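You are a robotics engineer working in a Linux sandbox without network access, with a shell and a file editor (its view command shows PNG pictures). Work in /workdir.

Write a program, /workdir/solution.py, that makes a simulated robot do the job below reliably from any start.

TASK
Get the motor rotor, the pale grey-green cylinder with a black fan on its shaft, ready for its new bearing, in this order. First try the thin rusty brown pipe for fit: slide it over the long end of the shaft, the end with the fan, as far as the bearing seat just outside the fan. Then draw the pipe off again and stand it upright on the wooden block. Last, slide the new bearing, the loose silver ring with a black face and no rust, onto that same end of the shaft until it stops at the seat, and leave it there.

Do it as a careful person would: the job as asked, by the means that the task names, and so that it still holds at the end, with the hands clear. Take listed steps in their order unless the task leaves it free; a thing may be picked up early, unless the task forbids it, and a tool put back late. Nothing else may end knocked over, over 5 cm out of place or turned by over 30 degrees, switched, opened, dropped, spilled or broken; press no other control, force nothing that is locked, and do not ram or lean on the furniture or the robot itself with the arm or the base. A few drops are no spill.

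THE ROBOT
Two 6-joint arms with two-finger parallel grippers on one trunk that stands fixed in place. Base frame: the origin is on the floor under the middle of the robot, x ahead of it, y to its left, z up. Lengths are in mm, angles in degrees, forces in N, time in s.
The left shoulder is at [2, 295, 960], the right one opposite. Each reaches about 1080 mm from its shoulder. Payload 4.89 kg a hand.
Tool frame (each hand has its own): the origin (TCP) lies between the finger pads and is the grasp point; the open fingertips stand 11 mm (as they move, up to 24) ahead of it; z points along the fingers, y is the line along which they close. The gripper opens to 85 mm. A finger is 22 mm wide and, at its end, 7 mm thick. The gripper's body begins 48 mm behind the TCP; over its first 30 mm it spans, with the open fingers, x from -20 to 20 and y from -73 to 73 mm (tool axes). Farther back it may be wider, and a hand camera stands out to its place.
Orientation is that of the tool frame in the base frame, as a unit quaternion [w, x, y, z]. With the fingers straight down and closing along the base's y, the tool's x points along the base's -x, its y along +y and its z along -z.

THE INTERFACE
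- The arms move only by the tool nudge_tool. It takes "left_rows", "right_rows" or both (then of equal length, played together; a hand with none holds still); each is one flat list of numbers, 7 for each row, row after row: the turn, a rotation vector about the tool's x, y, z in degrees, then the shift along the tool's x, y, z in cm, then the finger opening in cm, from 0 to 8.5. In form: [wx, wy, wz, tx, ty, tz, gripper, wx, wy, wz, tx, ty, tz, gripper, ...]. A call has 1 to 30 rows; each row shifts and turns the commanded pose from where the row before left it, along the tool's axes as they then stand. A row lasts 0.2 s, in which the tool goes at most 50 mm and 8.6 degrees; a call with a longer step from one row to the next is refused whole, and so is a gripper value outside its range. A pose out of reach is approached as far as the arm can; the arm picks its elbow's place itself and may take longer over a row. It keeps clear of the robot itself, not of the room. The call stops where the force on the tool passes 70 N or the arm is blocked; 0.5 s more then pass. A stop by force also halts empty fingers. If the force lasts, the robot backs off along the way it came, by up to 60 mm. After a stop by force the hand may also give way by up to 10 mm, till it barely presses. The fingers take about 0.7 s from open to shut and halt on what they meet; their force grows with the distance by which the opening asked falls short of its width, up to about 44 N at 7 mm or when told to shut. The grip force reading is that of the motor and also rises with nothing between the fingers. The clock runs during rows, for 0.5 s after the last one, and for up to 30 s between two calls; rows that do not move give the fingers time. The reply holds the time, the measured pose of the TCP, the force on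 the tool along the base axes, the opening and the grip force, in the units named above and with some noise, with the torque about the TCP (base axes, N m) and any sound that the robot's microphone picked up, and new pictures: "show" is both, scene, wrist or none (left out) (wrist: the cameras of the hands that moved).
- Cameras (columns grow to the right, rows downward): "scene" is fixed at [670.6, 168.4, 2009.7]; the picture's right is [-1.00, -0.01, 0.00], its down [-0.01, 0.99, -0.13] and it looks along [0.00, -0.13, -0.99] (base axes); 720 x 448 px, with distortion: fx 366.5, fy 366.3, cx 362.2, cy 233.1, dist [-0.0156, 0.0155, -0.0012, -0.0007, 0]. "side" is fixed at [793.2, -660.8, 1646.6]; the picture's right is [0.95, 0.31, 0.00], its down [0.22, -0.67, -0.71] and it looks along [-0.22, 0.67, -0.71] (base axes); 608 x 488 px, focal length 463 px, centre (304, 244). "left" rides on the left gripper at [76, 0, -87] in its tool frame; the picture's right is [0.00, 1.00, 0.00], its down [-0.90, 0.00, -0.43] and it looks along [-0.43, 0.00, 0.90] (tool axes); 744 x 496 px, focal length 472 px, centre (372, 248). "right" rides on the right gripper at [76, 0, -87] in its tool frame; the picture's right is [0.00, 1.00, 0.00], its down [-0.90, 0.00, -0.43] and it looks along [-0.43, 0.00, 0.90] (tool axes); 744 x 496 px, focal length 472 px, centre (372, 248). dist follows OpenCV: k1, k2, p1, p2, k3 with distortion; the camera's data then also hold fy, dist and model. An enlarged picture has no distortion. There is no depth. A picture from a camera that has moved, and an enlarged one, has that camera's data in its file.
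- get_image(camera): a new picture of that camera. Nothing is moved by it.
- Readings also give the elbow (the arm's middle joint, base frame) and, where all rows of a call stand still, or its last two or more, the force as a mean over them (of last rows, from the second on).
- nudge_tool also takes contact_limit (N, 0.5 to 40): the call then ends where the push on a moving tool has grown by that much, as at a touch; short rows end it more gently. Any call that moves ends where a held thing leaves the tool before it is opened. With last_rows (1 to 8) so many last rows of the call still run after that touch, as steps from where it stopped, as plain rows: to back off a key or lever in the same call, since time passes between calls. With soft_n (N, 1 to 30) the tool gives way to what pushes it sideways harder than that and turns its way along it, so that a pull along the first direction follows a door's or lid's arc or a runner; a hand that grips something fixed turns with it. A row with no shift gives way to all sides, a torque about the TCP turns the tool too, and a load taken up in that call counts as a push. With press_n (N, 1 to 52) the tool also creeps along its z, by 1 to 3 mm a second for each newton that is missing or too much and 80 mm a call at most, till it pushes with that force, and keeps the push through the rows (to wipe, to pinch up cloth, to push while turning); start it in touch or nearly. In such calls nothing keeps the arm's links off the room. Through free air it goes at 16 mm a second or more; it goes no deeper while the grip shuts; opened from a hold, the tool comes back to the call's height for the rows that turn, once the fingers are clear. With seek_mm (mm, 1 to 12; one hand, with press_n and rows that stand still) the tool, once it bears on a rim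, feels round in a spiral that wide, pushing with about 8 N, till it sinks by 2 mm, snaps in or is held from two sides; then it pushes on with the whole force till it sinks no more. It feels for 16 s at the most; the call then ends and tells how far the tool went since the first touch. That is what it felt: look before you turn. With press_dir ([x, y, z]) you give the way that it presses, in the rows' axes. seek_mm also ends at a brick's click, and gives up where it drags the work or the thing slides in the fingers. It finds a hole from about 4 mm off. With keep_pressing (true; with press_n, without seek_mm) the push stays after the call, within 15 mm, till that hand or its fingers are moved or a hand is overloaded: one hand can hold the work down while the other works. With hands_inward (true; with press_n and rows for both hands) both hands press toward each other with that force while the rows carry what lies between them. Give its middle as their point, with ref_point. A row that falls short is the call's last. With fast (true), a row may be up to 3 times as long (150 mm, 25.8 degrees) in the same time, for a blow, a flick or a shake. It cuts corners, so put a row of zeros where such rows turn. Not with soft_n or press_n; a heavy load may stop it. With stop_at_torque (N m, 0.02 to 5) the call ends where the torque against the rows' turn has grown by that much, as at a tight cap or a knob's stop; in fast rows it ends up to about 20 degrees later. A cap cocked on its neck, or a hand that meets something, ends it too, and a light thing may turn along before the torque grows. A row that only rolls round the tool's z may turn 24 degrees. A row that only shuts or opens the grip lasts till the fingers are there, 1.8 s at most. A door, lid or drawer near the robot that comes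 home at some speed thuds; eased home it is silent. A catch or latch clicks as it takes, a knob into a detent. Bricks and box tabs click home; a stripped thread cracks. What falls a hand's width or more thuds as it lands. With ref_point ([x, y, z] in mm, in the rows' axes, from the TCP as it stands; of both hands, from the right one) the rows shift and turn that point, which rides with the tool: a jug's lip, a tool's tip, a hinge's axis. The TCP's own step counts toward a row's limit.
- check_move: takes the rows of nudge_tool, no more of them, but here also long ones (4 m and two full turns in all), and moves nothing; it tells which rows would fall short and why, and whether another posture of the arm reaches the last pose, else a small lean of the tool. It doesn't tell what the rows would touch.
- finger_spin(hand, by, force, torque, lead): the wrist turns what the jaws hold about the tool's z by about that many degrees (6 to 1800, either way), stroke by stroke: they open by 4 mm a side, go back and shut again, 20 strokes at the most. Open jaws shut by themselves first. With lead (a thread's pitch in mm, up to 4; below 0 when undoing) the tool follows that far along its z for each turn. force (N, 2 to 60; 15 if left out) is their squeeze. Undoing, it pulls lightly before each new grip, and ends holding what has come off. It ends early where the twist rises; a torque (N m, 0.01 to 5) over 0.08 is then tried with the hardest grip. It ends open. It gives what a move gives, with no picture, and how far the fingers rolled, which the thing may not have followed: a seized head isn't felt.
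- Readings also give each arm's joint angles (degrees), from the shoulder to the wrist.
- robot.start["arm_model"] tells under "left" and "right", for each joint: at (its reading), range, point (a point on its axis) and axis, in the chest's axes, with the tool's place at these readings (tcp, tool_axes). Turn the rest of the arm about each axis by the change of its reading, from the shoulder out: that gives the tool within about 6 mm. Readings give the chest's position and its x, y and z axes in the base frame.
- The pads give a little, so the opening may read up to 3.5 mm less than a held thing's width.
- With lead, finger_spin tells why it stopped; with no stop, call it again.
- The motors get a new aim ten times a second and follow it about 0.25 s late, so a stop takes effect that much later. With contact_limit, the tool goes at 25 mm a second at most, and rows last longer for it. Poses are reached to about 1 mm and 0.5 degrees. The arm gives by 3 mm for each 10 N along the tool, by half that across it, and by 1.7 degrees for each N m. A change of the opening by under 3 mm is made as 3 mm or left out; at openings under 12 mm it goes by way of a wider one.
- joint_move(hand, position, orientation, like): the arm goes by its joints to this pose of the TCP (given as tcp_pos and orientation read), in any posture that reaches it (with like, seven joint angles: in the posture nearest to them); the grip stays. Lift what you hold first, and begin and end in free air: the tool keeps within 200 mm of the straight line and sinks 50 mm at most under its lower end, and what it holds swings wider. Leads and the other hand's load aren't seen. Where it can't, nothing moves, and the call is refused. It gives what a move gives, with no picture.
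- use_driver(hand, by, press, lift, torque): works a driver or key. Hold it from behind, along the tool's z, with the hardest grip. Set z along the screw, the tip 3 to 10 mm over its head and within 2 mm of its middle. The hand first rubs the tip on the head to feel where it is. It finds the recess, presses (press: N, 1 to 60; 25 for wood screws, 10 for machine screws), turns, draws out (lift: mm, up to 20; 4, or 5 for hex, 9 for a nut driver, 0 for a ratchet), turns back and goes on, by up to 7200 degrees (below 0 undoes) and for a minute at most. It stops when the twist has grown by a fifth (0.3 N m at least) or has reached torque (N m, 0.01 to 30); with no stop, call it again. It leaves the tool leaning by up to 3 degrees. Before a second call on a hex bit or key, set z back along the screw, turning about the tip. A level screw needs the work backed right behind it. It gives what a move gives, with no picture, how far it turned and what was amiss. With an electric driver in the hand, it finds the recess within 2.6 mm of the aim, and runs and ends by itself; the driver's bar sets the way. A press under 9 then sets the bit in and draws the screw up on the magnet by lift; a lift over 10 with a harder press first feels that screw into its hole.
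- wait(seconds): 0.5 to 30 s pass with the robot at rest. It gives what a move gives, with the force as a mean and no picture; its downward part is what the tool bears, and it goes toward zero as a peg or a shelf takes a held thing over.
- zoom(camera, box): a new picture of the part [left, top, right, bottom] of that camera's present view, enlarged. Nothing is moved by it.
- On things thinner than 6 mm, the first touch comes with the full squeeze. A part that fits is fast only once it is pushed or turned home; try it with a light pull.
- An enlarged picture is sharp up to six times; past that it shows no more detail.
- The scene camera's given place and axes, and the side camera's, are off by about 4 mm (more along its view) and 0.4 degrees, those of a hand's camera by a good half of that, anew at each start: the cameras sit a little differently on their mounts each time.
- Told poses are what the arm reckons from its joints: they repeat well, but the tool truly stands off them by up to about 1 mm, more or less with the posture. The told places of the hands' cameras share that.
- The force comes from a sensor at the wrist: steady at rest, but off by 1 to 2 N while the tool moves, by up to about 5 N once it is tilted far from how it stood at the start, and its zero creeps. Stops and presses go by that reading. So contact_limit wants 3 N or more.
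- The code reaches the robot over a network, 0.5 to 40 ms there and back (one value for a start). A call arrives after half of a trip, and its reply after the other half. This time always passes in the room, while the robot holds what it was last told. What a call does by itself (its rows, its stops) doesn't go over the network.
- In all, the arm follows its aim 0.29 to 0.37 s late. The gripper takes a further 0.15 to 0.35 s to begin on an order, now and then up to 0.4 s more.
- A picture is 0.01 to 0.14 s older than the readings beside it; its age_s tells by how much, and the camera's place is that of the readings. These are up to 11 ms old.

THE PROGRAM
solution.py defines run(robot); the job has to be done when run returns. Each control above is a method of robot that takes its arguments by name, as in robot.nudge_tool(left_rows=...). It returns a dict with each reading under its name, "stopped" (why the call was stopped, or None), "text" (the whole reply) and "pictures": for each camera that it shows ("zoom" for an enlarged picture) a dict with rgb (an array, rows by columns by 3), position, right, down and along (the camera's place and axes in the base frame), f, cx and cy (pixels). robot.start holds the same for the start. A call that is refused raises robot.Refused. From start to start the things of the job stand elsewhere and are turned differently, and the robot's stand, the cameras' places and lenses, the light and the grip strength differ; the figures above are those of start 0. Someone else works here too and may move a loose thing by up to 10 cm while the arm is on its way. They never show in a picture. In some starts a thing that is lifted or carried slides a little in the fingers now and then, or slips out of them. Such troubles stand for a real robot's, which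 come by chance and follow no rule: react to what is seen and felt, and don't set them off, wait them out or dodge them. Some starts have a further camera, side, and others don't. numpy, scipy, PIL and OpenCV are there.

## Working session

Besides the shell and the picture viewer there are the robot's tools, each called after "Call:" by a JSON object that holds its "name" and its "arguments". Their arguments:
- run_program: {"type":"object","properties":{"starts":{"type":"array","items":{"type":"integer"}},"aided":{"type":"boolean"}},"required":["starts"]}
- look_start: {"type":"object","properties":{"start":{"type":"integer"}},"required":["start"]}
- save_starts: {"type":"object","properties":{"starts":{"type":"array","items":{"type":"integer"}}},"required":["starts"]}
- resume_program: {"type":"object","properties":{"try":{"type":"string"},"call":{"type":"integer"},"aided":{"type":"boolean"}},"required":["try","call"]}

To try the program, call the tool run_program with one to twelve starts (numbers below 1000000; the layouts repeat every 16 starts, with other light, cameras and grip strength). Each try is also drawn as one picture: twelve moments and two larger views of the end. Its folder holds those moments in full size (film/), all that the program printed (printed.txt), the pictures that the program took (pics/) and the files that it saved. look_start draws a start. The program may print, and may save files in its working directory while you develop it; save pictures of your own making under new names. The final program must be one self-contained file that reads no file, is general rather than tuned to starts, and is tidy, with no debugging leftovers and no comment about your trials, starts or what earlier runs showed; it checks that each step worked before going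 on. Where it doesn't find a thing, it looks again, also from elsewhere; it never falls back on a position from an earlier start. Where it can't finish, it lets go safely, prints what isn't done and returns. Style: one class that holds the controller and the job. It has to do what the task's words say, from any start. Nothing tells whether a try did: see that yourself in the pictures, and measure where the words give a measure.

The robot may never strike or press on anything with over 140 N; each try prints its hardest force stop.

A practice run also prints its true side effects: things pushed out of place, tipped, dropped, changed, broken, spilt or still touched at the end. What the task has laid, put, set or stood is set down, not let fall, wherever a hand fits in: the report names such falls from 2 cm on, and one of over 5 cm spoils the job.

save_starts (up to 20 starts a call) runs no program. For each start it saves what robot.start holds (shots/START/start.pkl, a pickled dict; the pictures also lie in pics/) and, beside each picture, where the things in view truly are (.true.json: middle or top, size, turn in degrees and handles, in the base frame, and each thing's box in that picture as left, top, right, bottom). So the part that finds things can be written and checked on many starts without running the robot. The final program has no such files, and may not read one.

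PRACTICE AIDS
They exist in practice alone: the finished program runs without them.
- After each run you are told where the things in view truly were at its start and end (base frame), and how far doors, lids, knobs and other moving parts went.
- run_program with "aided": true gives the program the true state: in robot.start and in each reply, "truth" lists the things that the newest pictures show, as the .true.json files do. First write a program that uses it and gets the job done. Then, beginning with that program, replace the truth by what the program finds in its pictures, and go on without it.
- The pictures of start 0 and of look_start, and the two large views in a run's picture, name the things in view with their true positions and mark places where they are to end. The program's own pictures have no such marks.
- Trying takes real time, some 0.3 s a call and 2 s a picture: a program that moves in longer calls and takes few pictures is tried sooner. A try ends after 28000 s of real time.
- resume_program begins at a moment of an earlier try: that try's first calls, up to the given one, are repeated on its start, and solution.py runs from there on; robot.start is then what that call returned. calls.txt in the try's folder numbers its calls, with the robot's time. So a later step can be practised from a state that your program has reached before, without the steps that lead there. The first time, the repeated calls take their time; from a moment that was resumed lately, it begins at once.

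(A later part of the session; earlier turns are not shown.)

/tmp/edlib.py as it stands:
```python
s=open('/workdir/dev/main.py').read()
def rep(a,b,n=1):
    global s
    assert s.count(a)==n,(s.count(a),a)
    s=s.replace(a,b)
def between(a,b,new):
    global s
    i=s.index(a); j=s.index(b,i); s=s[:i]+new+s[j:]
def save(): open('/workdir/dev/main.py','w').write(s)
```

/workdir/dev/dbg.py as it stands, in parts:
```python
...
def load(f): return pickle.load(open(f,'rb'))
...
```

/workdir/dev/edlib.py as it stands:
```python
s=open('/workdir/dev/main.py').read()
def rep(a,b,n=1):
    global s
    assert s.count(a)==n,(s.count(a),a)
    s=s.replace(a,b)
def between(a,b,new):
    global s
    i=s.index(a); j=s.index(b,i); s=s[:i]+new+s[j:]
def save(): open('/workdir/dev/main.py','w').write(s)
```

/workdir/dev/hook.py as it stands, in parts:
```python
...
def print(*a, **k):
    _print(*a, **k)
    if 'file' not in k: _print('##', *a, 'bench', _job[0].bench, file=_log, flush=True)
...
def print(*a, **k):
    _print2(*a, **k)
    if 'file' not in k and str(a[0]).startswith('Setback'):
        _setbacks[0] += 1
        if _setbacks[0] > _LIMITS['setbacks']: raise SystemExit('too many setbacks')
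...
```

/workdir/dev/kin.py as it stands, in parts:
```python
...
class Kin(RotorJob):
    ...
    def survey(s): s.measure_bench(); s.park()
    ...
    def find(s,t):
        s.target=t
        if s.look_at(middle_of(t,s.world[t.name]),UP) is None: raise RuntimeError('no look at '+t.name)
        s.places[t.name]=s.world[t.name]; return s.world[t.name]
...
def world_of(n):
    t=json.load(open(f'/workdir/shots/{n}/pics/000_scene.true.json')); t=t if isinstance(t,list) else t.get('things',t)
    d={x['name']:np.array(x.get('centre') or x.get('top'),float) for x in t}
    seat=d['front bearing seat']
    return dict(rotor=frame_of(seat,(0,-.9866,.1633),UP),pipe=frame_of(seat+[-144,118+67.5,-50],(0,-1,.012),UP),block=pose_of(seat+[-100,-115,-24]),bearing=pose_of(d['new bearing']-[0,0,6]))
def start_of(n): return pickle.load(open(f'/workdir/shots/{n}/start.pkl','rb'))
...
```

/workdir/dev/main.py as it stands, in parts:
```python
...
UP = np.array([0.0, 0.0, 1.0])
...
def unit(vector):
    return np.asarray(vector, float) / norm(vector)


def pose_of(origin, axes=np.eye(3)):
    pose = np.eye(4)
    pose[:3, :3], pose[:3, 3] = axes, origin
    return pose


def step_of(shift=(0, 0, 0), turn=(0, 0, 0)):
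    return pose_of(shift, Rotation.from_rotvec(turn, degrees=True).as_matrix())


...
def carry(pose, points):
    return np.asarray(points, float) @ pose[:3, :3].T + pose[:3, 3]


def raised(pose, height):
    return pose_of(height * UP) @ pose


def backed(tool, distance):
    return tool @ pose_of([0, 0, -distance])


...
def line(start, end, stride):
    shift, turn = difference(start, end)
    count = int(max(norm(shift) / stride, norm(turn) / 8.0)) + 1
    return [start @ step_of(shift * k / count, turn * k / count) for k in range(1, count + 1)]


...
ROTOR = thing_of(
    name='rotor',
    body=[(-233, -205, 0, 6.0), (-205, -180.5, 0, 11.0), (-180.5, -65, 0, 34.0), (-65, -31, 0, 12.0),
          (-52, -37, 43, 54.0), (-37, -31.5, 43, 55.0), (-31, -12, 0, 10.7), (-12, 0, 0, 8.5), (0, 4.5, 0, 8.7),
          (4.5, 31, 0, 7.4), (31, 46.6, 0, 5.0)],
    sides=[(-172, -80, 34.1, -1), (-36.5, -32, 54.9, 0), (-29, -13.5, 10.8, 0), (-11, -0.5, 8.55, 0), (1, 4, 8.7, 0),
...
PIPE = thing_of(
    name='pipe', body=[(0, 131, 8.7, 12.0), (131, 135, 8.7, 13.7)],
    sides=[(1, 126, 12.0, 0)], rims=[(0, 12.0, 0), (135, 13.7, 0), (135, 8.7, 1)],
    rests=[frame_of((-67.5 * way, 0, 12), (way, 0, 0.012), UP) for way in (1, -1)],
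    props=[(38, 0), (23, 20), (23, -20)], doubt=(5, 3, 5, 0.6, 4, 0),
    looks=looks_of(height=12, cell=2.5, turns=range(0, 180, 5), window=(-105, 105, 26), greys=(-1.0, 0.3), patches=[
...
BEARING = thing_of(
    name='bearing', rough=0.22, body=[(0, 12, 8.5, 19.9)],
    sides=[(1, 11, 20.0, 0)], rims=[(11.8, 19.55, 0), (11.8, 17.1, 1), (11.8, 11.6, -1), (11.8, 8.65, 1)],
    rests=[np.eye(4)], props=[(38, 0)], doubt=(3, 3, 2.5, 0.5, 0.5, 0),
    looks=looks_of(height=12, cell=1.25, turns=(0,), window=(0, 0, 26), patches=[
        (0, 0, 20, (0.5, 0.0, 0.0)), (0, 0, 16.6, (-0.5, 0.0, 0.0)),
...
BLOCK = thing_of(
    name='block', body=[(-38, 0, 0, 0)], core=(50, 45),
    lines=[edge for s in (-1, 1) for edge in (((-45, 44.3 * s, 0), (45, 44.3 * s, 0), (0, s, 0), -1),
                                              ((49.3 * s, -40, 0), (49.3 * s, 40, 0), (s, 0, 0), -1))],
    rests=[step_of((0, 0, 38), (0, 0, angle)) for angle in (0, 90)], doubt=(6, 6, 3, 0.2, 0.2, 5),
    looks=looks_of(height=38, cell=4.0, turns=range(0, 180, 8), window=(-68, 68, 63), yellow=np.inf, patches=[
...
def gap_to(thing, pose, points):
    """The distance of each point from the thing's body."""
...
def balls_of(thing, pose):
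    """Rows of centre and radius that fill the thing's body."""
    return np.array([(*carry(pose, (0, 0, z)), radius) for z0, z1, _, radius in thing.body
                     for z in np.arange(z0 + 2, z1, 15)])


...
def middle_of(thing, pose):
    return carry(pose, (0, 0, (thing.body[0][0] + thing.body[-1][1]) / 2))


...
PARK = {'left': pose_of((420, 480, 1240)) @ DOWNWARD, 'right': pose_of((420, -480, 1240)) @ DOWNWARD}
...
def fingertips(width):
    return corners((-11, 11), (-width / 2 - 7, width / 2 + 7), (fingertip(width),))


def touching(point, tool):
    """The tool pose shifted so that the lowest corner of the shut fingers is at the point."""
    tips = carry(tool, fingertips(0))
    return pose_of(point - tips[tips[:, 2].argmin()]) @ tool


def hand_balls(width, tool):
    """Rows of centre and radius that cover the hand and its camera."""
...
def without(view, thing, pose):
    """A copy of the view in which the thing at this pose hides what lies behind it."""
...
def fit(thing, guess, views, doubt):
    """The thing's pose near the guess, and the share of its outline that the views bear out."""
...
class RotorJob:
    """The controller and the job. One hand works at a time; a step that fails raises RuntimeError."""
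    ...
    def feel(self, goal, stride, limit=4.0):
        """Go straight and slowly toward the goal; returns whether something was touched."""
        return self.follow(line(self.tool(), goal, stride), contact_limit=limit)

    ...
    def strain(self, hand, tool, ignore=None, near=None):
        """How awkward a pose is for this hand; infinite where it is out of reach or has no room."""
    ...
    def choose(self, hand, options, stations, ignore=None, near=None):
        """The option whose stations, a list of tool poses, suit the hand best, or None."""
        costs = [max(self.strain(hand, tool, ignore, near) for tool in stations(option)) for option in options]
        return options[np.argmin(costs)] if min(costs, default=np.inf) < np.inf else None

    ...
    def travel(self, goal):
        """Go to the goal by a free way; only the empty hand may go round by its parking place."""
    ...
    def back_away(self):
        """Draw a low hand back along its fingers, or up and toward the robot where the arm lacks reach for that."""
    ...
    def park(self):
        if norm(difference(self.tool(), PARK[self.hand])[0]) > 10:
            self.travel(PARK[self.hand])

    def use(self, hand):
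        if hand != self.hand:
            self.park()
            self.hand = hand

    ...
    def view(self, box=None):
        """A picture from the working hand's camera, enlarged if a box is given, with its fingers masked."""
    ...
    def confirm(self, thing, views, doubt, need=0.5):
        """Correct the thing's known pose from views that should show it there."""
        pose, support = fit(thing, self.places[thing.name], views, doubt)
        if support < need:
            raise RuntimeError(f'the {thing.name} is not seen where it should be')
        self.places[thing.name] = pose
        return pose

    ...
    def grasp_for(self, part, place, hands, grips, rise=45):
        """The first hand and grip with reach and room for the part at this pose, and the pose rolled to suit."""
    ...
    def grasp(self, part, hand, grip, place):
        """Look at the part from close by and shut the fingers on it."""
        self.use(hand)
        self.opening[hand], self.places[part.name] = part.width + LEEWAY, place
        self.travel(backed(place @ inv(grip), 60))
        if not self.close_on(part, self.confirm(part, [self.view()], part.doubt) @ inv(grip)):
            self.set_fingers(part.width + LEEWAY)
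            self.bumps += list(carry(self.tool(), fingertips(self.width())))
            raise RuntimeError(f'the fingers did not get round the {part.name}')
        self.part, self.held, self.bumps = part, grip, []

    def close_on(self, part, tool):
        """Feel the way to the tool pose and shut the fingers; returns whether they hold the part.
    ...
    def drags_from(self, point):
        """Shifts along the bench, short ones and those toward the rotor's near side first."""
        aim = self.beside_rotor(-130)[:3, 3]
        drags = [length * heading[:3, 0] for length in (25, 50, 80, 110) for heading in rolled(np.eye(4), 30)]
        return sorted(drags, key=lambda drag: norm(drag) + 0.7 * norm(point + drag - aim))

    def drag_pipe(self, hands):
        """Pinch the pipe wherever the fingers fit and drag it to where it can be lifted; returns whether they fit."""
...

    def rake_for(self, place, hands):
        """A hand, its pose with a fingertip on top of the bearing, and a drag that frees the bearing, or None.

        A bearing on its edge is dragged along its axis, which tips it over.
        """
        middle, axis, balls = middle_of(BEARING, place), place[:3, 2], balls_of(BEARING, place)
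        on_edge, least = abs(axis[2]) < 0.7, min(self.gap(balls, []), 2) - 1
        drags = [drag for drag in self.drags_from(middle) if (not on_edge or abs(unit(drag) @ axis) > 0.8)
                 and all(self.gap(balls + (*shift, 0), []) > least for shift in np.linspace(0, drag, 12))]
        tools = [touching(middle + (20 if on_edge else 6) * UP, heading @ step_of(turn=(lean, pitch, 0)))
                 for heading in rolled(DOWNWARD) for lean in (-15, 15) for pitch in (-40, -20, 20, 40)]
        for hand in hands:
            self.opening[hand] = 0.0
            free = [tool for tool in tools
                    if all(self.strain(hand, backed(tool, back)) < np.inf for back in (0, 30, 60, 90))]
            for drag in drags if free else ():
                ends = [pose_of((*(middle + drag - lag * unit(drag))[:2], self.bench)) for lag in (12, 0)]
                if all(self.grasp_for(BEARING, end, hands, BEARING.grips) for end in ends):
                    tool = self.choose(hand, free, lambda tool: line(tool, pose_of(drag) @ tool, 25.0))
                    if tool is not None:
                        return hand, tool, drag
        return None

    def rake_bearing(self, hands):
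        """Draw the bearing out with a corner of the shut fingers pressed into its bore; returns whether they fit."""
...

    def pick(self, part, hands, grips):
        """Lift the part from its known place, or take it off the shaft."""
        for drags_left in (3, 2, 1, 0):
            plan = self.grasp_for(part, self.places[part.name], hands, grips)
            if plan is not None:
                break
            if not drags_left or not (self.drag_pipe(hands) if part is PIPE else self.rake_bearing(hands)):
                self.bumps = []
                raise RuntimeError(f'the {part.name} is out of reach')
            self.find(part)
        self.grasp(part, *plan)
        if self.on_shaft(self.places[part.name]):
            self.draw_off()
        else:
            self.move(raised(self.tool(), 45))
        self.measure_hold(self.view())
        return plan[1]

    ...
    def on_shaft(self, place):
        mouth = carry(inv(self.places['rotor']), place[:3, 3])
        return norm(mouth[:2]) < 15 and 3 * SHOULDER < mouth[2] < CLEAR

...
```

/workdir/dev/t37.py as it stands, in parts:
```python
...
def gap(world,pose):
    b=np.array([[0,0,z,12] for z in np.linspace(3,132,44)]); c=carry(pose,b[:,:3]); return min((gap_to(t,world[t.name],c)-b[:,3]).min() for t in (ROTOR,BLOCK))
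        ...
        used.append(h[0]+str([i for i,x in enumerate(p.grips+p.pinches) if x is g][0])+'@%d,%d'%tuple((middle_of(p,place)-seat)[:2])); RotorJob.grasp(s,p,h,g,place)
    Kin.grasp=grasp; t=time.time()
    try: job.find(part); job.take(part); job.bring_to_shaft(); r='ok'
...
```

View /tmp/a.png

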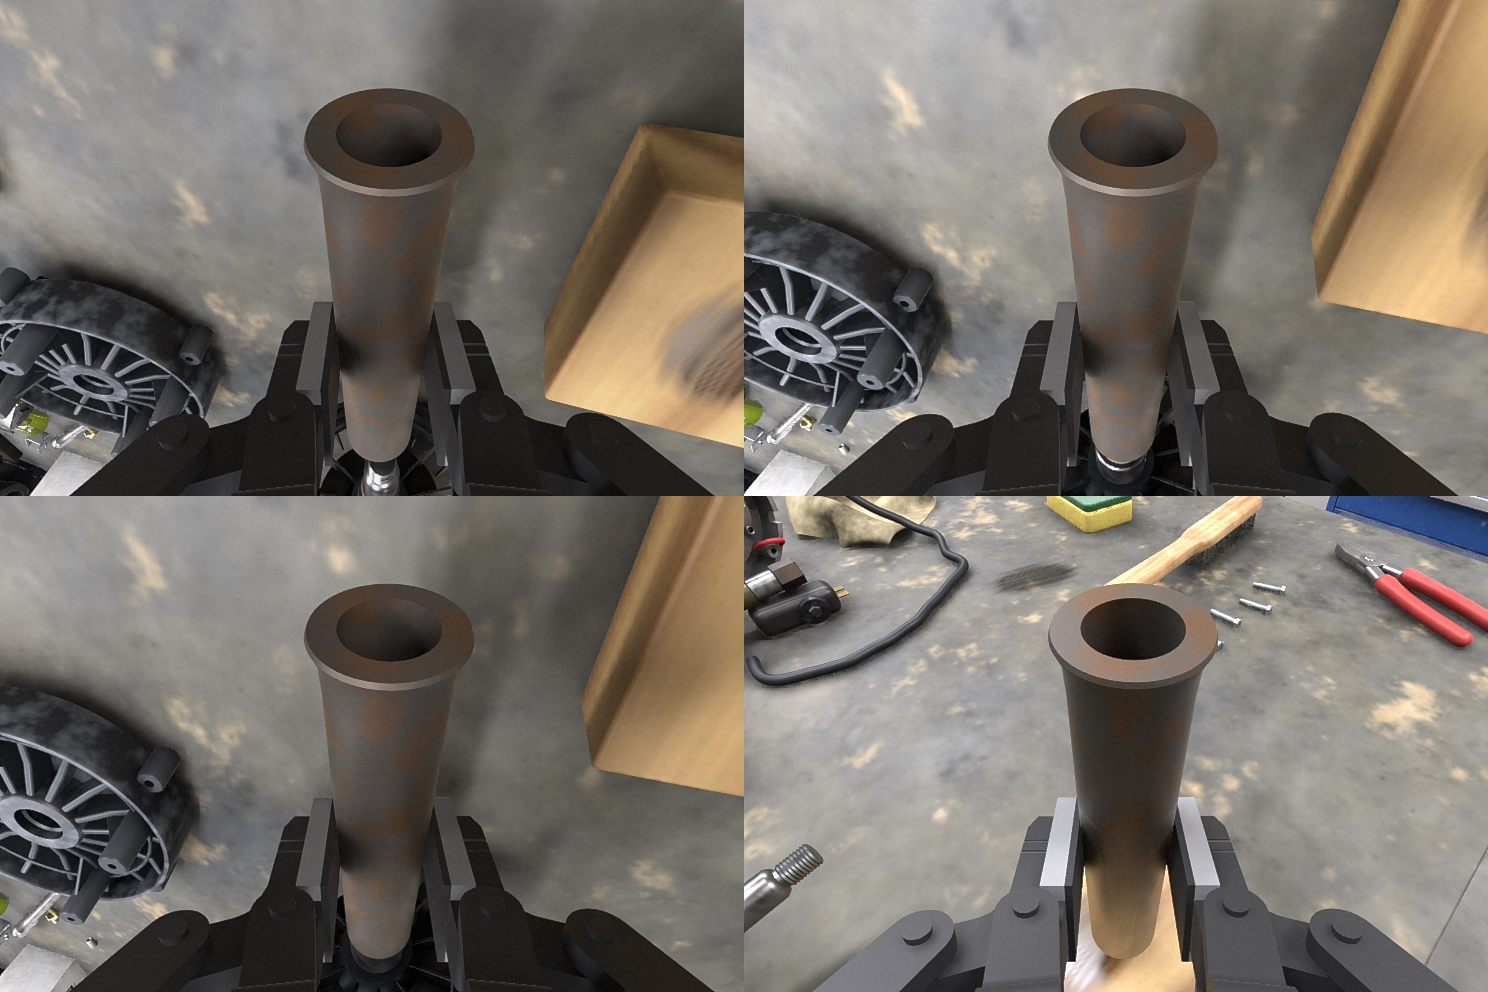

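```bash
cd /workdir/dev; cat > e40.py <<'E'
from edlib import *
rep("""        if not self.close_on(part, self.confirm(part, [self.view()], part.doubt) @ inv(grip)):
""","""        view = self.view() if self.on_shaft(place) else without(self.view(), ROTOR, self.places['rotor'])
        if not self.close_on(part, self.confirm(part, [view], part.doubt) @ inv(grip)):
""")
between("    def rake_for(self, place, hands):","    def pick(self, part, hands, grips):",'''    def presses_on(self, hand, point):
        """The tool poses, with reach and room, that have a corner of the shut fingers at the point."""
        self.opening[hand] = 0.0
        tools = [touching(point, heading @ step_of(turn=(lean, pitch, 0)))
                 for heading in rolled(DOWNWARD) for lean in (-15, 15) for pitch in (-40, -20, 20, 40)]
        return [tool for tool in tools
                if all(self.strain(hand, backed(tool, back)) < np.inf for back in (0, 30, 60, 90))]

    def pipe_stroke(self, place, hands):
        """A hand, its pose with a fingertip on top of the pipe, and a stroke that rolls it toward the open, or None."""
        across, balls = unit(np.cross(place[:3, 2], UP)), balls_of(PIPE, place)
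        stroke = max(16 * across, -16 * across, key=lambda shift: self.gap(balls + (*shift, 0), [])) - 4 * UP
        for hand, station in product(hands, (67, 95, 40, 120, 15)):
            tools = self.presses_on(hand, carry(place, (0, 0, station)) + 12 * UP)
            tool = self.choose(hand, tools, lambda tool: [tool, pose_of(stroke) @ tool])
            if tool is not None:
                return hand, tool, stroke
        return None

    def bearing_stroke(self, place, hands):
        """A hand, its pose with a fingertip in the bearing's bore, and a stroke that drags it free, or None.

        A bearing on its edge is stroked along its axis, which tips it over.
        """
        middle, axis, balls = middle_of(BEARING, place), place[:3, 2], balls_of(BEARING, place)
        on_edge, least = abs(axis[2]) < 0.7, min(self.gap(balls, []), 2) - 1
        drags = [drag for drag in self.drags_from(middle) if (not on_edge or abs(unit(drag) @ axis) > 0.8)
                 and all(self.gap(balls + (*shift, 0), []) > least for shift in np.linspace(0, drag, 12))]
        for hand in hands:
            tools = self.presses_on(hand, middle + (20 if on_edge else 6) * UP)
            for drag in drags if tools else ():
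                ends = [pose_of((*(middle + drag - lag * unit(drag))[:2], self.bench)) for lag in (12, 0)]
                if all(self.grasp_for(BEARING, end, hands, BEARING.grips) for end in ends):
                    tool = self.choose(hand, tools, lambda tool: line(tool, pose_of(drag) @ tool, 25.0))
                    if tool is not None:
                        return hand, tool, drag - 1.5 * UP
        return None

    def rake(self, part, hands):
        """Draw the part out with a corner of the shut fingers pressed on it; returns whether they fit."""
        place = self.places.pop(part.name)
        plan = self.pipe_stroke(place, hands) if part is PIPE else self.bearing_stroke(place, hands)
        self.places[part.name] = place
        if plan is None:
            return False
        hand, tool, stroke = plan
        self.use(hand)
        self.travel(backed(tool, 90))
        if self.feel(backed(tool, 8), 4.0):
            self.bumps += list(carry(self.tool(), fingertips(0)))
            raise RuntimeError(f'the fingers did not get to the {part.name}')
        self.feel(raised(tool, -8), 1.2)
        self.feel(pose_of(stroke) @ self.tool(), 2.0 if part is PIPE else 3.0, 14.0)
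        self.places[part.name] = pose_of(stroke * [1, 1, 0]) @ place
        self.feel(raised(self.tool(), 6), 3.0, 14.0)
        self.back_away()
        self.park()
        return True

''')
rep("""            if not drags_left or not (self.drag_pipe(hands) if part is PIPE else self.rake_bearing(hands)):
""","""            if not drags_left or not (part is PIPE and self.drag_pipe(hands) or self.rake(part, hands)):
""")
save()
E
python3 e40.py; awk 'length>120' main.py
python3 - <<'E'
s=open('/workdir/dev/t37.py').read()
s=s.replace("    Kin.grasp=grasp;","""    def rake(s,p,hands):
        a=s.places['pipe']; ok=RotorJob.rake(s,p,hands); used.append('roll'+s.hand[0] if ok else 'noroll')
        s.world['pipe']=pose_of(0.45*(s.places['pipe']-a)[:3,3])@a; return ok
    Kin.rake=rake
    Kin.grasp=grasp;""")
open('/workdir/dev/t37.py','w').write(s)
E
export OMP_NUM_THREADS=1; (timeout 550 python3 t37.py 1 14 v > /tmp/a1.txt 2>&1 &  timeout 550 python3 t37.py 2 14 v > /tmp/a2.txt 2>&1; wait); cat /tmp/a1.txt /tmp/a2.txt
```

```text
7 [-46.  12.] yaw 9 ['r10@-46,11', 'r0@-71,11'] ok [] 4s
6 [-46.  70.] yaw -10 ['r8@-46,70', 'r0@-115,110'] ok [] 7s
13 [-50.  53.] yaw -5 ['r9@-50,52', 'r0@-93,77'] ok [] 6s
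7 [-46.  69.] yaw -8 ['r9@-46,68', 'r0@-89,93'] ok [] 5s
0 [-66.  87.] yaw -27 ['r9@-66,86', 'r0@-88,99'] ok [] 4s
11 [-50.  41.] yaw -1 ['r13@-50,40', 'r0@-100,40'] ok [] 7s
4 [-36. 127.] yaw 6 ['rollr', 'r8@-43,126', 'r0@-86,101'] ok [] 23s
0 [-52. 126.] yaw -12 ['rollr', 'r13@-59,127', 'r0@-81,139'] ok [] 23s
3 [-40. 165.] yaw -6 ['rollr', 'r15@-47,165', 'r0@-90,140'] ok [] 30s
8 [-48.  13.] yaw 3 ['r10@-48,12', 'r0@-73,12'] ok [] 5s
13 [-36. 131.] yaw 6 ['rollr', 'r8@-43,130', 'r0@-86,105'] ok [] 24s
13 [-36. 132.] yaw 6 ['rollr', 'r8@-43,131', 'r0@-86,106'] ok [] 24s
14 [-38. 128.] yaw 2 ['noroll'] the pipe is out of reach [] 26s
3 [-38. 157.] yaw 4 ['r9@-38,157', 'r0@-81,132'] ok [] 7s
bad 1 of 14
13 [-34. 121.] yaw 6 ['noroll'] the pipe is out of reach [] 24s
9 [-48.  21.] yaw 4 ['r13@-48,21', 'r0@-91,46'] ok [] 7s
3 [-46.  13.] yaw 8 ['r12@-46,13', 'r0@-71,13'] ok [] 6s
10 [-46. 119.] yaw 1 ['rollr', 'rollr', 'rollr'] the pipe is out of reach [] 49s
0 [-36. 122.] yaw 4 ['noroll'] the pipe is out of reach [] 26s
5 [-46.  84.] yaw -8 ['noroll'] the pipe is out of reach [] 27s
7 [-52. 119.] yaw 7 ['rollr', 'r15@-59,118', 'r0@-84,118'] ok [] 20s
10 [-46.  94.] yaw -4 ['noroll'] the pipe is out of reach [] 25s
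7 [-38. 162.] yaw 6 ['r6@-38,162', 'r0@-81,137'] ok [] 5s
11 [-34. 122.] yaw 6 ['noroll'] the pipe is out of reach [] 25s
8 [-38. 129.] yaw 12 ['r8@-38,129', 'r0@-88,129'] ok [] 5s
6 [-36. 134.] yaw 4 ['rollr', 'r9@-43,133', 'r0@-86,108'] ok [] 23s
5 [-60. 118.] yaw -18 ['r13@-60,118', 'r1@-82,130', 'r0@-125,128'] ok [] 9s
0 [-36. 132.] yaw 6 ['rollr', 'r8@-43,130', 'r0@-86,105'] ok [] 22s
bad 6 of 14
```

```bash
cd /workdir/dev; cat > t38.py <<'E'
from kin import *
import time
cases=[(14,-38,128,2),(13,-34,121,6),(0,-36,122,4),(5,-46,84,-8),(10,-46,94,-4),(11,-34,122,6),(10,-46,119,1)]
for n,x,y,yaw in cases:
    w=world_of(n); seat=w['rotor'][:3,3]*[1,1,0]+[0,0,860]
    place=step_of(seat+[x,y,0],(0,0,90+yaw))@PIPE.rests[0]
    job=Kin(start_of(n),w); job.survey(); job.find(BLOCK); job.find(ROTOR); job.opening['right']=0.0
    print(n,x,y,yaw,'seat',seat)
    for st in (5,15,40,67,95,120,130):
        p=carry(place,(0,0,st))+12*UP
        out=[]
        for leans,pitches in (((-15,15),(-40,-20,20,40)),((-30,30),(-40,-20,20,40)),((-45,45),(-40,-20,20,40)),((-15,15),(-55,55)),((-8,8),(-10,10))):
            tools=[touching(p,h@step_of(turn=(l,q,0))) for h in rolled(DOWNWARD) for l in leans for q in pitches]
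            g=[job.gap(hand_balls(0,t),[]) for t in tools]
            ok=[t for t,gg in zip(tools,g) if gg>1 and all(job.strain('right',backed(t,b))<np.inf for b in (0,30,60,90))]
            out.append('%5.1f/%d'%(max(g),len(ok)))
        print('  st',st,(p-seat)[:2].round(),'point gap %.1f'%gap_to(ROTOR,w['rotor'],p[None])[0],out)
E
OMP_NUM_THREADS=1 timeout 550 python3 t38.py
```

```text
14 -38 128 2 seat [ 840. -185.  860.]
  st 5 [-36.  66.] point gap 10.7 [' -9.3/0', ' -8.5/0', ' -4.5/0', ' -4.8/0', '-11.6/0']
  st 15 [-36.  76.] point gap 10.0 [' -9.0/0', ' -8.4/0', ' -4.4/0', ' -4.3/0', '-12.8/0']
  st 40 [-37. 101.] point gap 8.4 [' -8.6/0', ' -7.1/0', ' -3.8/0', ' -3.9/0', ' -4.6/0']
  st 67 [-38. 127.] point gap 7.2 [' -7.1/0', ' -4.4/0', ' -2.7/0', ' -3.2/0', ' -1.5/0']
  st 95 [-39. 155.] point gap 6.5 [' -3.3/0', ' -2.5/0', ' -1.0/0', ' -1.8/0', '  0.9/0']
  st 120 [-40. 180.] point gap 7.3 ['  0.1/0', '  0.4/0', '  0.9/0', '  0.0/0', '  2.7/6']
  st 130 [-40. 190.] point gap 14.8 ['  5.0/6', '  5.6/15', '  6.6/37', '  4.7/13', '  9.1/10']
13 -34 121 6 seat [ 840. -185.  860.]
  st 5 [-27.  59.] point gap 5.2 [' -9.9/0', '-10.7/0', ' -7.1/0', '-11.7/0', '-16.0/0']
  st 15 [-29.  69.] point gap 4.6 ['-12.5/0', '-12.5/0', '-11.8/0', '-11.5/0', '-12.4/0']
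  st 40 [-31.  94.] point gap 4.0 ['-12.5/0', '-12.5/0', ' -9.7/0', ' -9.7/0', '-10.4/0']
  st 67 [-34. 120.] point gap 4.0 ['-11.1/0', ' -8.3/0', ' -6.8/0', ' -7.2/0', ' -5.6/0']
  st 95 [-37. 148.] point gap 4.8 [' -5.6/0', ' -4.8/0', ' -3.2/0', ' -4.0/0', ' -1.2/0']
  st 120 [-39. 173.] point gap 6.2 [' -0.8/0', ' -0.6/0', '  0.0/0', ' -0.7/0', '  2.0/0']
  st 130 [-41. 183.] point gap 9.3 ['  1.7/2', '  1.7/1', '  2.3/17', '  1.0/0', '  4.3/8']
0 -36 122 4 seat [ 840. -185.  860.]
  st 5 [-32.  60.] point gap 8.0 ['-10.3/0', '-10.0/0', ' -5.8/0', ' -8.7/0', '-16.0/0']
  st 15 [-32.  70.] point gap 7.5 ['-12.5/0', '-12.1/0', ' -8.0/0', ' -7.8/0', '-11.6/0']
  st 40 [-34.  95.] point gap 6.3 ['-11.5/0', '-10.0/0', ' -6.7/0', ' -6.8/0', ' -7.7/0']
  st 67 [-36. 121.] point gap 5.7 [' -9.4/0', ' -6.6/0', ' -4.7/0', ' -5.2/0', ' -3.8/0']
  st 95 [-38. 149.] point gap 5.8 [' -4.5/0', ' -3.7/0', ' -2.2/0', ' -2.9/0', ' -0.2/0']
  st 120 [-40. 174.] point gap 6.4 [' -0.6/0', ' -0.4/0', '  0.2/0', ' -0.5/0', '  2.2/2']
  st 130 [-40. 184.] point gap 10.0 ['  2.1/2', '  2.1/2', '  2.7/19', '  0.9/0', '  4.8/8']
5 -46 84 -8 seat [ 890. -135.  860.]
  st 5 [-55.  22.] point gap 9.9 [' -4.6/0', ' -3.4/0', '  0.1/0', ' -1.1/0', ' -1.7/0']
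  st 15 [-53.  32.] point gap 7.3 ['-10.9/0', ' -9.9/0', ' -7.3/0', ' -6.7/0', ' -6.1/0']
  st 40 [-50.  57.] point gap 10.6 [' -5.0/0', ' -4.2/0', ' -0.6/0', ' -0.5/0', ' -6.8/0']
  st 67 [-46.  84.] point gap 17.5 ['  0.0/0', '  0.6/0', '  5.3/24', '  1.9/2', ' -2.6/0']
  st 95 [-42. 111.] point gap 11.9 [' -3.6/0', ' -1.5/0', '  1.4/0', '  0.0/0', '  1.0/0']
  st 120 [-39. 136.] point gap 7.1 [' -4.6/0', ' -3.2/0', ' -1.7/0', ' -2.3/0', '  0.1/0']
  st 130 [-37. 146.] point gap 5.2 [' -5.2/0', ' -4.3/0', ' -2.8/0', ' -3.6/0', ' -0.8/0']
10 -46 94 -4 seat [ 840. -135.  860.]
  st 5 [-50.  32.] point gap 4.8 ['-12.5/0', '-11.4/0', ' -9.5/0', ' -9.5/0', ' -8.2/0']
  st 15 [-50.  42.] point gap 4.3 ['-12.5/0', '-12.5/0', '-10.1/0', ' -9.8/0', '-12.5/0']
  st 40 [-48.  67.] point gap 19.8 [' -0.2/0', '  1.2/2', '  3.1/9', '  2.4/4', ' -5.9/0']
  st 67 [-46.  93.] point gap 16.8 ['  0.0/0', '  1.3/0', '  5.2/28', '  1.6/2', '  1.0/0']
  st 95 [-44. 121.] point gap 13.1 [' -1.7/0', '  1.0/0', '  3.4/7', '  0.0/0', '  3.5/2']
  st 120 [-42. 146.] point gap 10.1 [' -0.8/0', '  0.6/0', '  2.0/0', '  0.0/0', '  4.1/2']
  st 130 [-42. 156.] point gap 8.9 [' -0.6/0', '  0.2/0', '  1.5/0', '  0.0/0', '  3.7/0']
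11 -34 122 6 seat [ 840. -185.  860.]
  st 5 [-27.  60.] point gap 5.0 ['-10.5/0', '-11.5/0', ' -6.3/0', '-12.5/0', '-16.0/0']
  st 15 [-29.  70.] point gap 4.5 ['-12.5/0', '-12.5/0', '-11.8/0', '-11.5/0', '-11.8/0']
  st 40 [-31.  95.] point gap 3.9 ['-12.5/0', '-12.4/0', ' -9.7/0', ' -9.7/0', '-10.3/0']
  st 67 [-34. 121.] point gap 3.9 ['-11.0/0', ' -8.3/0', ' -6.8/0', ' -7.2/0', ' -5.5/0']
  st 95 [-37. 149.] point gap 4.8 [' -5.6/0', ' -4.7/0', ' -3.2/0', ' -4.0/0', ' -1.2/0']
  st 120 [-39. 174.] point gap 6.2 [' -0.7/0', ' -0.6/0', '  0.1/0', ' -0.7/0', '  2.1/0']
  st 130 [-41. 184.] point gap 10.0 ['  2.1/2', '  2.1/2', '  2.7/19', '  1.0/2', '  4.8/8']
10 -46 119 1 seat [ 840. -135.  860.]
  st 5 [-45.  57.] point gap 9.9 [' -5.6/0', ' -4.6/0', ' -2.0/0', ' -2.7/0', '-10.9/0']
  st 15 [-45.  67.] point gap 18.3 [' -0.7/0', '  0.0/0', '  2.1/3', '  1.0/0', ' -8.0/0']
  st 40 [-46.  92.] point gap 16.6 [' -0.0/0', '  0.5/0', '  4.7/23', '  1.2/2', '  0.2/0']
  st 67 [-46. 118.] point gap 15.2 ['  0.0/0', '  2.1/0', '  5.2/25', '  1.2/2', '  4.9/2']
  st 95 [-46. 146.] point gap 14.1 ['  2.1/0', '  4.3/0', '  6.2/28', '  1.9/0', '  7.5/4']
  st 120 [-47. 171.] point gap 13.6 ['  5.2/2', '  6.5/6', '  7.1/35', '  3.7/15', '  9.2/4']
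  st 130 [-47. 181.] point gap 14.2 ['  6.7/9', '  7.3/27', '  8.0/42', '  5.5/21', ' 10.0/8']
```

```bash
cd /workdir/dev; cat > t39.py <<'E'
from kin import *
import time
n=10; w=world_of(n); seat=w['rotor'][:3,3]*[1,1,0]+[0,0,860]
job=Kin(start_of(n),w); job.survey(); job.find(BLOCK); job.find(ROTOR)
for way in (0,1):
  for x in (-46,-53,-60,-67,-74,-81):
    place=step_of(seat+[x,119,0],(0,0,91))@PIPE.rests[way]
    r=job.grasp_for(PIPE,place,['right','left'],PIPE.grips+PIPE.pinches,rise=0)
    across=unit(np.cross(place[:3,2],UP)); balls=balls_of(PIPE,place)
    print(way,x,r and (r[0],[i for i,g in enumerate(PIPE.grips+PIPE.pinches) if g is r[1]]),across,[job.gap(balls+(*s,0),[]).round(1) for s in (16*across,-16*across)])
E
OMP_NUM_THREADS=1 timeout 550 python3 t39.py
```

```text
0 -46 None [ 1.  0. -0.] [np.float64(-9.4), np.float64(9.0)]
0 -53 None [ 1.  0. -0.] [np.float64(-3.3), np.float64(14.5)]
0 -60 None [ 1.  0. -0.] [np.float64(-1.5), np.float64(20.3)]
0 -67 ('right', [10]) [ 1.  0. -0.] [np.float64(1.8), np.float64(26.4)]
0 -74 ('right', [8]) [ 1.  0. -0.] [np.float64(6.3), np.float64(32.5)]
0 -81 ('right', [0]) [ 1.  0. -0.] [np.float64(11.5), np.float64(38.8)]
1 -46 None [-1. -0.  0.] [np.float64(6.5), np.float64(-8.4)]
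1 -53 None [-1. -0.  0.] [np.float64(12.0), np.float64(-4.7)]
1 -60 None [-1. -0.  0.] [np.float64(17.9), np.float64(-3.9)]
1 -67 ('right', [10]) [-1. -0.  0.] [np.float64(24.0), np.float64(-0.8)]
1 -74 ('right', [9]) [-1. -0.  0.] [np.float64(30.2), np.float64(3.7)]
1 -81 ('right', [0]) [-1. -0.  0.] [np.float64(36.5), np.float64(9.0)]
```

```bash
cd /workdir/dev; ls; grep -l -i "resume\|state.*pkl" *.py *.sh; cat ../runs/024_start206/printed.txt; grep -n "" ../runs/024_start206/calls.txt | sed -n '85,118p' | cut -c1-170
```

```text
base.py
calib.py
chk.py
dbg.py
droptest.py
e1.py
e2.py
e3.py
e4.py
e40.py
e5.py
edlib.py
geo.py
holds.py
hook.py
inject.py
kin.py
lg.sh
main.py
main_v1.py
main_v2.py
main_v3.py
main_v4.py
main_v5.py
main_v6.py
main_v7.py
main_v8.py
mk.sh
mont.py
seat.py
sf.py
slips.py
t10.py
t11.py
t12.py
t13.py
t14.py
t15.py
t16.py
t17.py
t18.py
t19.py
t20.py
t21.py
t22.py
t23.py
t24.py
t25.py
t26.py
t27.py
t28.py
t29.py
t30.py
t31.py
t32.py
t33.py
t34.py
t35.py
t36.py
t37.py
t38.py
t39.py
t6.py
t7.py
t8.py
t9.py
vis.py
hook.py
t29.py
t34.py
Done: surveying the bench.
Setback: the pipe has left the fingers.
Setback: the pipe has left the fingers.
Setback: the pipe is out of reach.
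Setback: the pipe is not seen where it should be.
Setback: the pipe is not seen where it should be.
Setback: the pipe is out of reach.
Setback: the pipe is out of reach.
Setback: the pipe is out of reach.
Setback: the pipe is out of reach.
Setback: the pipe is out of reach.
Not done: trying the pipe on the shaft.
Not done: standing the pipe on the block.
Not done: sliding the bearing to its seat.
Not done: seeing that the pipe still stands.
85:85 194.6 s nudge_tool
86:86 195.7 s wait
87:87 195.7 s get_image
88:88 199.7 s nudge_tool
89:89 204.7 s nudge_tool
90:90 205.8 s wait
91:91 205.8 s get_image
92:92 207.1 s zoom
93:93 213.1 s nudge_tool
94:94 214.2 s wait
95:95 214.2 s get_image
96:96 219.5 s zoom
97:97 223.5 s nudge_tool
98:98 224.7 s wait
99:99 224.7 s get_image
100:100 228.3 s zoom
101:101 237.4 s nudge_tool
102:102 238.5 s wait
103:103 238.5 s get_image
104:104 242.5 s nudge_tool
105:105 247.5 s nudge_tool
106:106 248.6 s wait
107:107 248.7 s get_image
108:108 249.8 s zoom
109:109 255.2 s nudge_tool
110:110 256.3 s wait
111:111 256.3 s get_image
112:112 261.5 s zoom
113:113 265.4 s nudge_tool
114:114 266.5 s wait
115:115 266.5 s get_image
116:116 271.1 s zoom
117:117 287.8 s nudge_tool
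118:118 288.9 s wait
```

Call:
{"name": "save_starts", "arguments": {"starts": [206]}}

```text
shots/206: start.pkl, pics/000_scene.true.json, pics/000_right.true.json, pics/000_left.true.json, pics/000_side.true.json
```

```bash
cd /workdir/dev; cat t29.py | head -30; python3 - <<'E'
import pickle
s=pickle.load(open('/workdir/shots/206/start.pkl','rb')); print(s.keys())
E
sed -n '60,90p' ../runs/024_start206/calls.txt | tr '\n' ';'; ls ../runs/024_start206/pics | grep png | tr '\n' ' '
```

```text
from kin import *
from dbg import load
def job_of(f):
    d=load(f); job=Kin(d['start'],{}); 
    for k,v in d.items():
        if k not in('start','clock'): setattr(job,k,v)
    if job.part is not None: job.part={t.name:t for t in THINGS}[job.part.name]
    return job
if __name__=='__main__':
    job=job_of('../runs/018_start10/state6.pkl'); d=load('../runs/018_start10/fit171.pkl'); (lambda:(lambda:job.put(d["tool"]))())(); print(job.notes,job.joints('right'),job.bumps)
    full=np.array(job.reading['right_joint angles']); full[job.arms['right'].moving]=inverse(job.arms['right'],d['tool'],np.array([-3,69,18,89,59,-116.]),8); job.reading['right_joint angles']=full; print(full)
    start=job.tool(); goal=job.at_shaft((0,-12,72)); print(goal[:3,3], job.room('right',job.joints('right')))
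    for up in (0,10,20,30,40): print(up,inverse(job.arms['right'],raised(start,up),job.joints('right'),8))
    print(carry(start,job.pivot()),carry(goal,job.pivot()))
dict_keys(['stopped', 'text', 'clock', 'left_tcp_pos', 'left_orientation', 'left_force', 'left_torque', 'left_width', 'left_grip_force', 'left_joint angles', 'left_elbow', 'right_tcp_pos', 'right_orientation', 'right_force', 'right_torque', 'right_width', 'right_grip_force', 'right_joint angles', 'right_elbow', 'chest position', 'chest axes', 'pictures', 'arm_model'])
60 117.3 s nudge_tool;61 122.2 s nudge_tool;62 123.3 s wait;63 123.3 s get_image;64 124.5 s zoom;65 130.6 s nudge_tool;66 131.7 s wait;67 131.8 s get_image;68 136.9 s zoom;69 141.2 s nudge_tool;70 142.3 s wait;71 142.3 s get_image;72 144.1 s zoom;73 161.8 s nudge_tool;74 162.9 s wait;75 162.9 s get_image;76 164.1 s zoom;77 167.8 s nudge_tool;78 168.8 s wait;79 168.9 s get_image;80 174.2 s zoom;81 178.1 s nudge_tool;82 179.2 s wait;83 179.2 s get_image;84 185.5 s zoom;85 194.6 s nudge_tool;86 195.7 s wait;87 195.7 s get_image;88 199.7 s nudge_tool;89 204.7 s nudge_tool;90 205.8 s wait;000_left.png 000_right.png 000_scene.png 000_side.png 005_right.png 009_right.png 012_scene.png 016_right.png 017_zoom.png 021_right.png 022_zoom.png 027_right.png 028_zoom.png 032_right.png 042_right.png 048_right.png 049_zoom.png 053_right.png 054_zoom.png 059_right.png 060_zoom.png 064_right.png 074_right.png 075_scene.png 081_right.png 082_zoom.png 087_right.png 088_zoom.png 092_right.png 093_zoom.png 097_right.png 098_zoom.png 101_right.png 102_zoom.png 106_right.png 107_zoom.png 112_right.png 116_right.png 117_zoom.png 121_right.png 122_zoom.png 126_right.png 127_zoom.png 131_right.png 135_right.png 136_zoom.png 140_right.png 141_zoom.png 144_right.png 145_zoom.png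 150_right.png 151_zoom.png 154_right.png 155_zoom.png 159_right.png 160_zoom.png 164_right.png 165_zoom.png 168_right.png 169_zoom.png 173_right.png 176_right.png 179_right.png 183_right.png 184_zoom.png 187_right.png 188_zoom.png 191_right.png 196_left.png 198_scene.png 199_side.png 202_right.png 205_right.png 209_right.png 212_right.png 215_right.png 219_right.png 220_zoom.png 223_right.png 224_zoom.png 228_right.png 229_zoom.png 232_right.png 233_zoom.png 236_right.png 237_zoom.png 241_right.png 242_zoom.png 245_right.png 246_zoom.png 249_right.png 250_zoom.png 
```

```bash
cd /workdir/dev; cat > e41.py <<'E'
from edlib import *
rep('''    def presses_on(self, hand, point):
        """The tool poses, with reach and room, that have a corner of the shut fingers at the point."""
        self.opening[hand] = 0.0
        tools = [touching(point, heading @ step_of(turn=(lean, pitch, 0)))
                 for heading in rolled(DOWNWARD) for lean in (-15, 15) for pitch in (-40, -20, 20, 40)]
''','''    def presses_on(self, hand, point, lean):
        """The tool poses with reach and room that have a corner of the shut fingers, leaning so far, at the point."""
        self.opening[hand] = 0.0
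        tools = [touching(point, heading @ step_of(turn=(side * lean, pitch, 0)))
                 for heading in rolled(DOWNWARD) for side in (-1, 1) for pitch in (-40, -20, 20, 40)]
''')
rep('''(67, 95, 40, 120, 15)):
            tools = self.presses_on(hand, carry(place, (0, 0, station)) + 12 * UP)
''','''(67, 95, 40, 120, 15, 129, 6)):
            tools = self.presses_on(hand, carry(place, (0, 0, station)) + 12 * UP, 45)
''')
rep("(20 if on_edge else 6) * UP)","(20 if on_edge else 6) * UP, 15)")
rep("for drags_left in (3, 2, 1, 0):","for drags_left in range(5, -1, -1):")
save()
E
python3 e41.py; awk 'length>120' main.py
cat > mkres.py <<'E'
# usage: mkres.py START : solution.py for resume_program on that start
import sys,pickle,json; sys.path.insert(0,'/workdir/dev')
from main import *
s=pickle.load(open(f'/workdir/shots/{sys.argv[1]}/start.pkl','rb'))
mounts={h:mount_of(s['pictures'][h]).tolist() for h in PARK}
model=json.loads(json.dumps(s['arm_model'],default=lambda a:np.asarray(a).tolist()))
tail=f'''
def mount_of(key): return np.array({mounts!r}[key])
class _Res:
    def __init__(s, r): s.r = r; s.start = dict(r.start, arm_model={model!r}, pictures={{k: k for k in {list(s['pictures'])!r}}})
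    def __getattr__(s, k): return getattr(s.r, k)
def run(robot):
    RotorJob(_Res(robot)).run()
'''
open('/workdir/solution.py','w').write(open('/workdir/dev/main.py').read()+open('/workdir/dev/hook.py').read()+tail)
E
export OMP_NUM_THREADS=1; python3 mkres.py 206; python3 -m py_compile ../solution.py
(timeout 550 python3 t37.py 1 14 v > /tmp/a1.txt 2>&1 &  timeout 550 python3 t37.py 2 14 v > /tmp/a2.txt 2>&1; wait); cat /tmp/a1.txt /tmp/a2.txt
```

```text
7 [-46.  12.] yaw 9 ['r10@-46,11', 'r0@-71,11'] ok [] 4s
6 [-46.  70.] yaw -10 ['r8@-46,70', 'r0@-115,110'] ok [] 7s
13 [-50.  53.] yaw -5 ['r9@-50,52', 'r0@-93,77'] ok [] 6s
7 [-46.  69.] yaw -8 ['r9@-46,68', 'r0@-89,93'] ok [] 5s
0 [-66.  87.] yaw -27 ['r9@-66,86', 'r0@-88,99'] ok [] 5s
11 [-50.  41.] yaw -1 ['r13@-50,40', 'r0@-100,40'] ok [] 7s
4 [-36. 127.] yaw 6 ['rollr', 'r8@-43,126', 'r0@-86,101'] ok [] 22s
0 [-52. 126.] yaw -12 ['rollr', 'r13@-59,127', 'r0@-81,139'] ok [] 21s
3 [-40. 165.] yaw -6 ['rollr', 'r15@-47,165', 'r0@-90,140'] ok [] 26s
8 [-48.  13.] yaw 3 ['r10@-48,12', 'r0@-73,12'] ok [] 5s
13 [-36. 131.] yaw 6 ['rollr', 'r8@-43,130', 'r0@-86,105'] ok [] 23s
13 [-36. 132.] yaw 6 ['rollr', 'r8@-43,131', 'r0@-86,106'] ok [] 22s
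14 [-38. 128.] yaw 2 ['rollr', 'r8@-45,127', 'r0@-95,127'] ok [] 24s
3 [-38. 157.] yaw 4 ['r9@-38,157', 'r0@-81,132'] ok [] 6s
bad 0 of 14
13 [-34. 121.] yaw 6 ['rollr', 'rollr', 'rollr', 'rollr', 'r12@-63,117', 'r0@-84,105'] ok [] 71s
9 [-48.  21.] yaw 4 ['r13@-48,21', 'r0@-91,46'] ok [] 7s
3 [-46.  13.] yaw 8 ['r12@-46,13', 'r0@-71,13'] ok [] 6s
10 [-46. 119.] yaw 1 ['rollr', 'rollr', 'rollr', 'r10@-68,118', 'r0@-93,118'] ok [] 48s
0 [-36. 122.] yaw 4 ['rollr', 'rollr', 'rollr', 'rollr', 'r9@-65,119', 'r0@-86,107'] ok [] 67s
5 [-46.  84.] yaw -8 ['rollr', 'rollr', 'rollr', 'r10@-67,86', 'r0@-111,111'] ok [] 54s
7 [-52. 119.] yaw 7 ['rollr', 'r15@-59,118', 'r0@-84,118'] ok [] 19s
10 [-46.  94.] yaw -4 ['rollr', 'rollr', 'rollr', 'r10@-68,95', 'r0@-111,120'] ok [] 51s
7 [-38. 162.] yaw 6 ['r6@-38,162', 'r0@-81,137'] ok [] 5s
11 [-34. 122.] yaw 6 ['rollr', 'rollr', 'rollr', 'rollr', 'r12@-63,118', 'r0@-84,106'] ok [] 67s
8 [-38. 129.] yaw 12 ['r8@-38,129', 'r0@-88,129'] ok [] 5s
6 [-36. 134.] yaw 4 ['rollr', 'r9@-43,133', 'r0@-86,108'] ok [] 23s
5 [-60. 118.] yaw -18 ['r13@-60,118', 'r1@-82,130', 'r0@-125,128'] ok [] 8s
0 [-36. 132.] yaw 6 ['rollr', 'r8@-43,130', 'r0@-86,105'] ok [] 21s
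bad 0 of 14
```

Call:
{"name": "resume_program", "arguments": {"try": "024_start206", "call": 110}}

```text
start 206: the program ran to its end; ended at 885 s after 257 calls; force stops 0; side effects: none; picture: runs/027_start206/film.png
truly, at the start (base frame, mm): steel drift pipe middle [696.0, -67.0, 873.0], turned 0.0 degrees; front bearing seat top [840.0, -185.0, 922.0], turned -90.0 degrees; hardwood block top [740.0, -300.0, 898.0], turned -90.0 degrees; new bearing middle [942.0, 399.0, 866.0], turned 159.0 degrees
truly, at the end (base frame, mm): steel drift pipe middle [733.0, -302.0, 965.0], turned -14.0 degrees; front bearing seat top [840.0, -185.0, 922.0], turned -90.0 degrees; hardwood block top [740.0, -300.0, 898.0], turned -90.0 degrees; new bearing middle [840.0, -191.0, 923.0], turned 12.0 degrees
truly, parts that move: upper puller jaw turns from -6 (shut) to 28 (open) degrees: 21 at the start, 21 to 21 on the way, 21 at the end; front puller jaw turns from -6 (shut) to 28 (open) degrees: -0.3 at the start, -0.3 to -0.3 on the way, -0.3 at the end; puller spindle slides from -60 (shut) to 2 (open) mm: 0 at the start, 0 to 0 on the way, 0 at the end; puller screw turns from -14400 (shut) to 480 (open) degrees: -0 at the start, -0 to -0 on the way, -0 at the end; new bearing inner race turns from 0 (shut) to 360 (open) degrees: 0 at the start, 0 to 1.7 on the way, 1.7 at the end; bearing box lid turns from 0 (shut) to 150 (open) degrees: -0 at the start, -0 to -0 on the way, -0 at the end; shaft seal box lid turns from 0 (shut) to 150 (open) degrees: -0 at the start, -0 to -0 on the way, -0 at the end; repair kit box lid turns from 0 (shut) to 150 (open) degrees: -0 at the start, -0 to -0 on the way, -0 at the end
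Done: surveying the bench.
Setback: the pipe is not seen where it should be.
Setback: the pipe has left the fingers.
Done: trying the pipe on the shaft.
Done: standing the pipe on the block.
Setback: the bearing has left the fingers.
Setback: the bearing has left the fingers.
Done: sliding the bearing to its seat.
Done: seeing that the pipe still stands.
```

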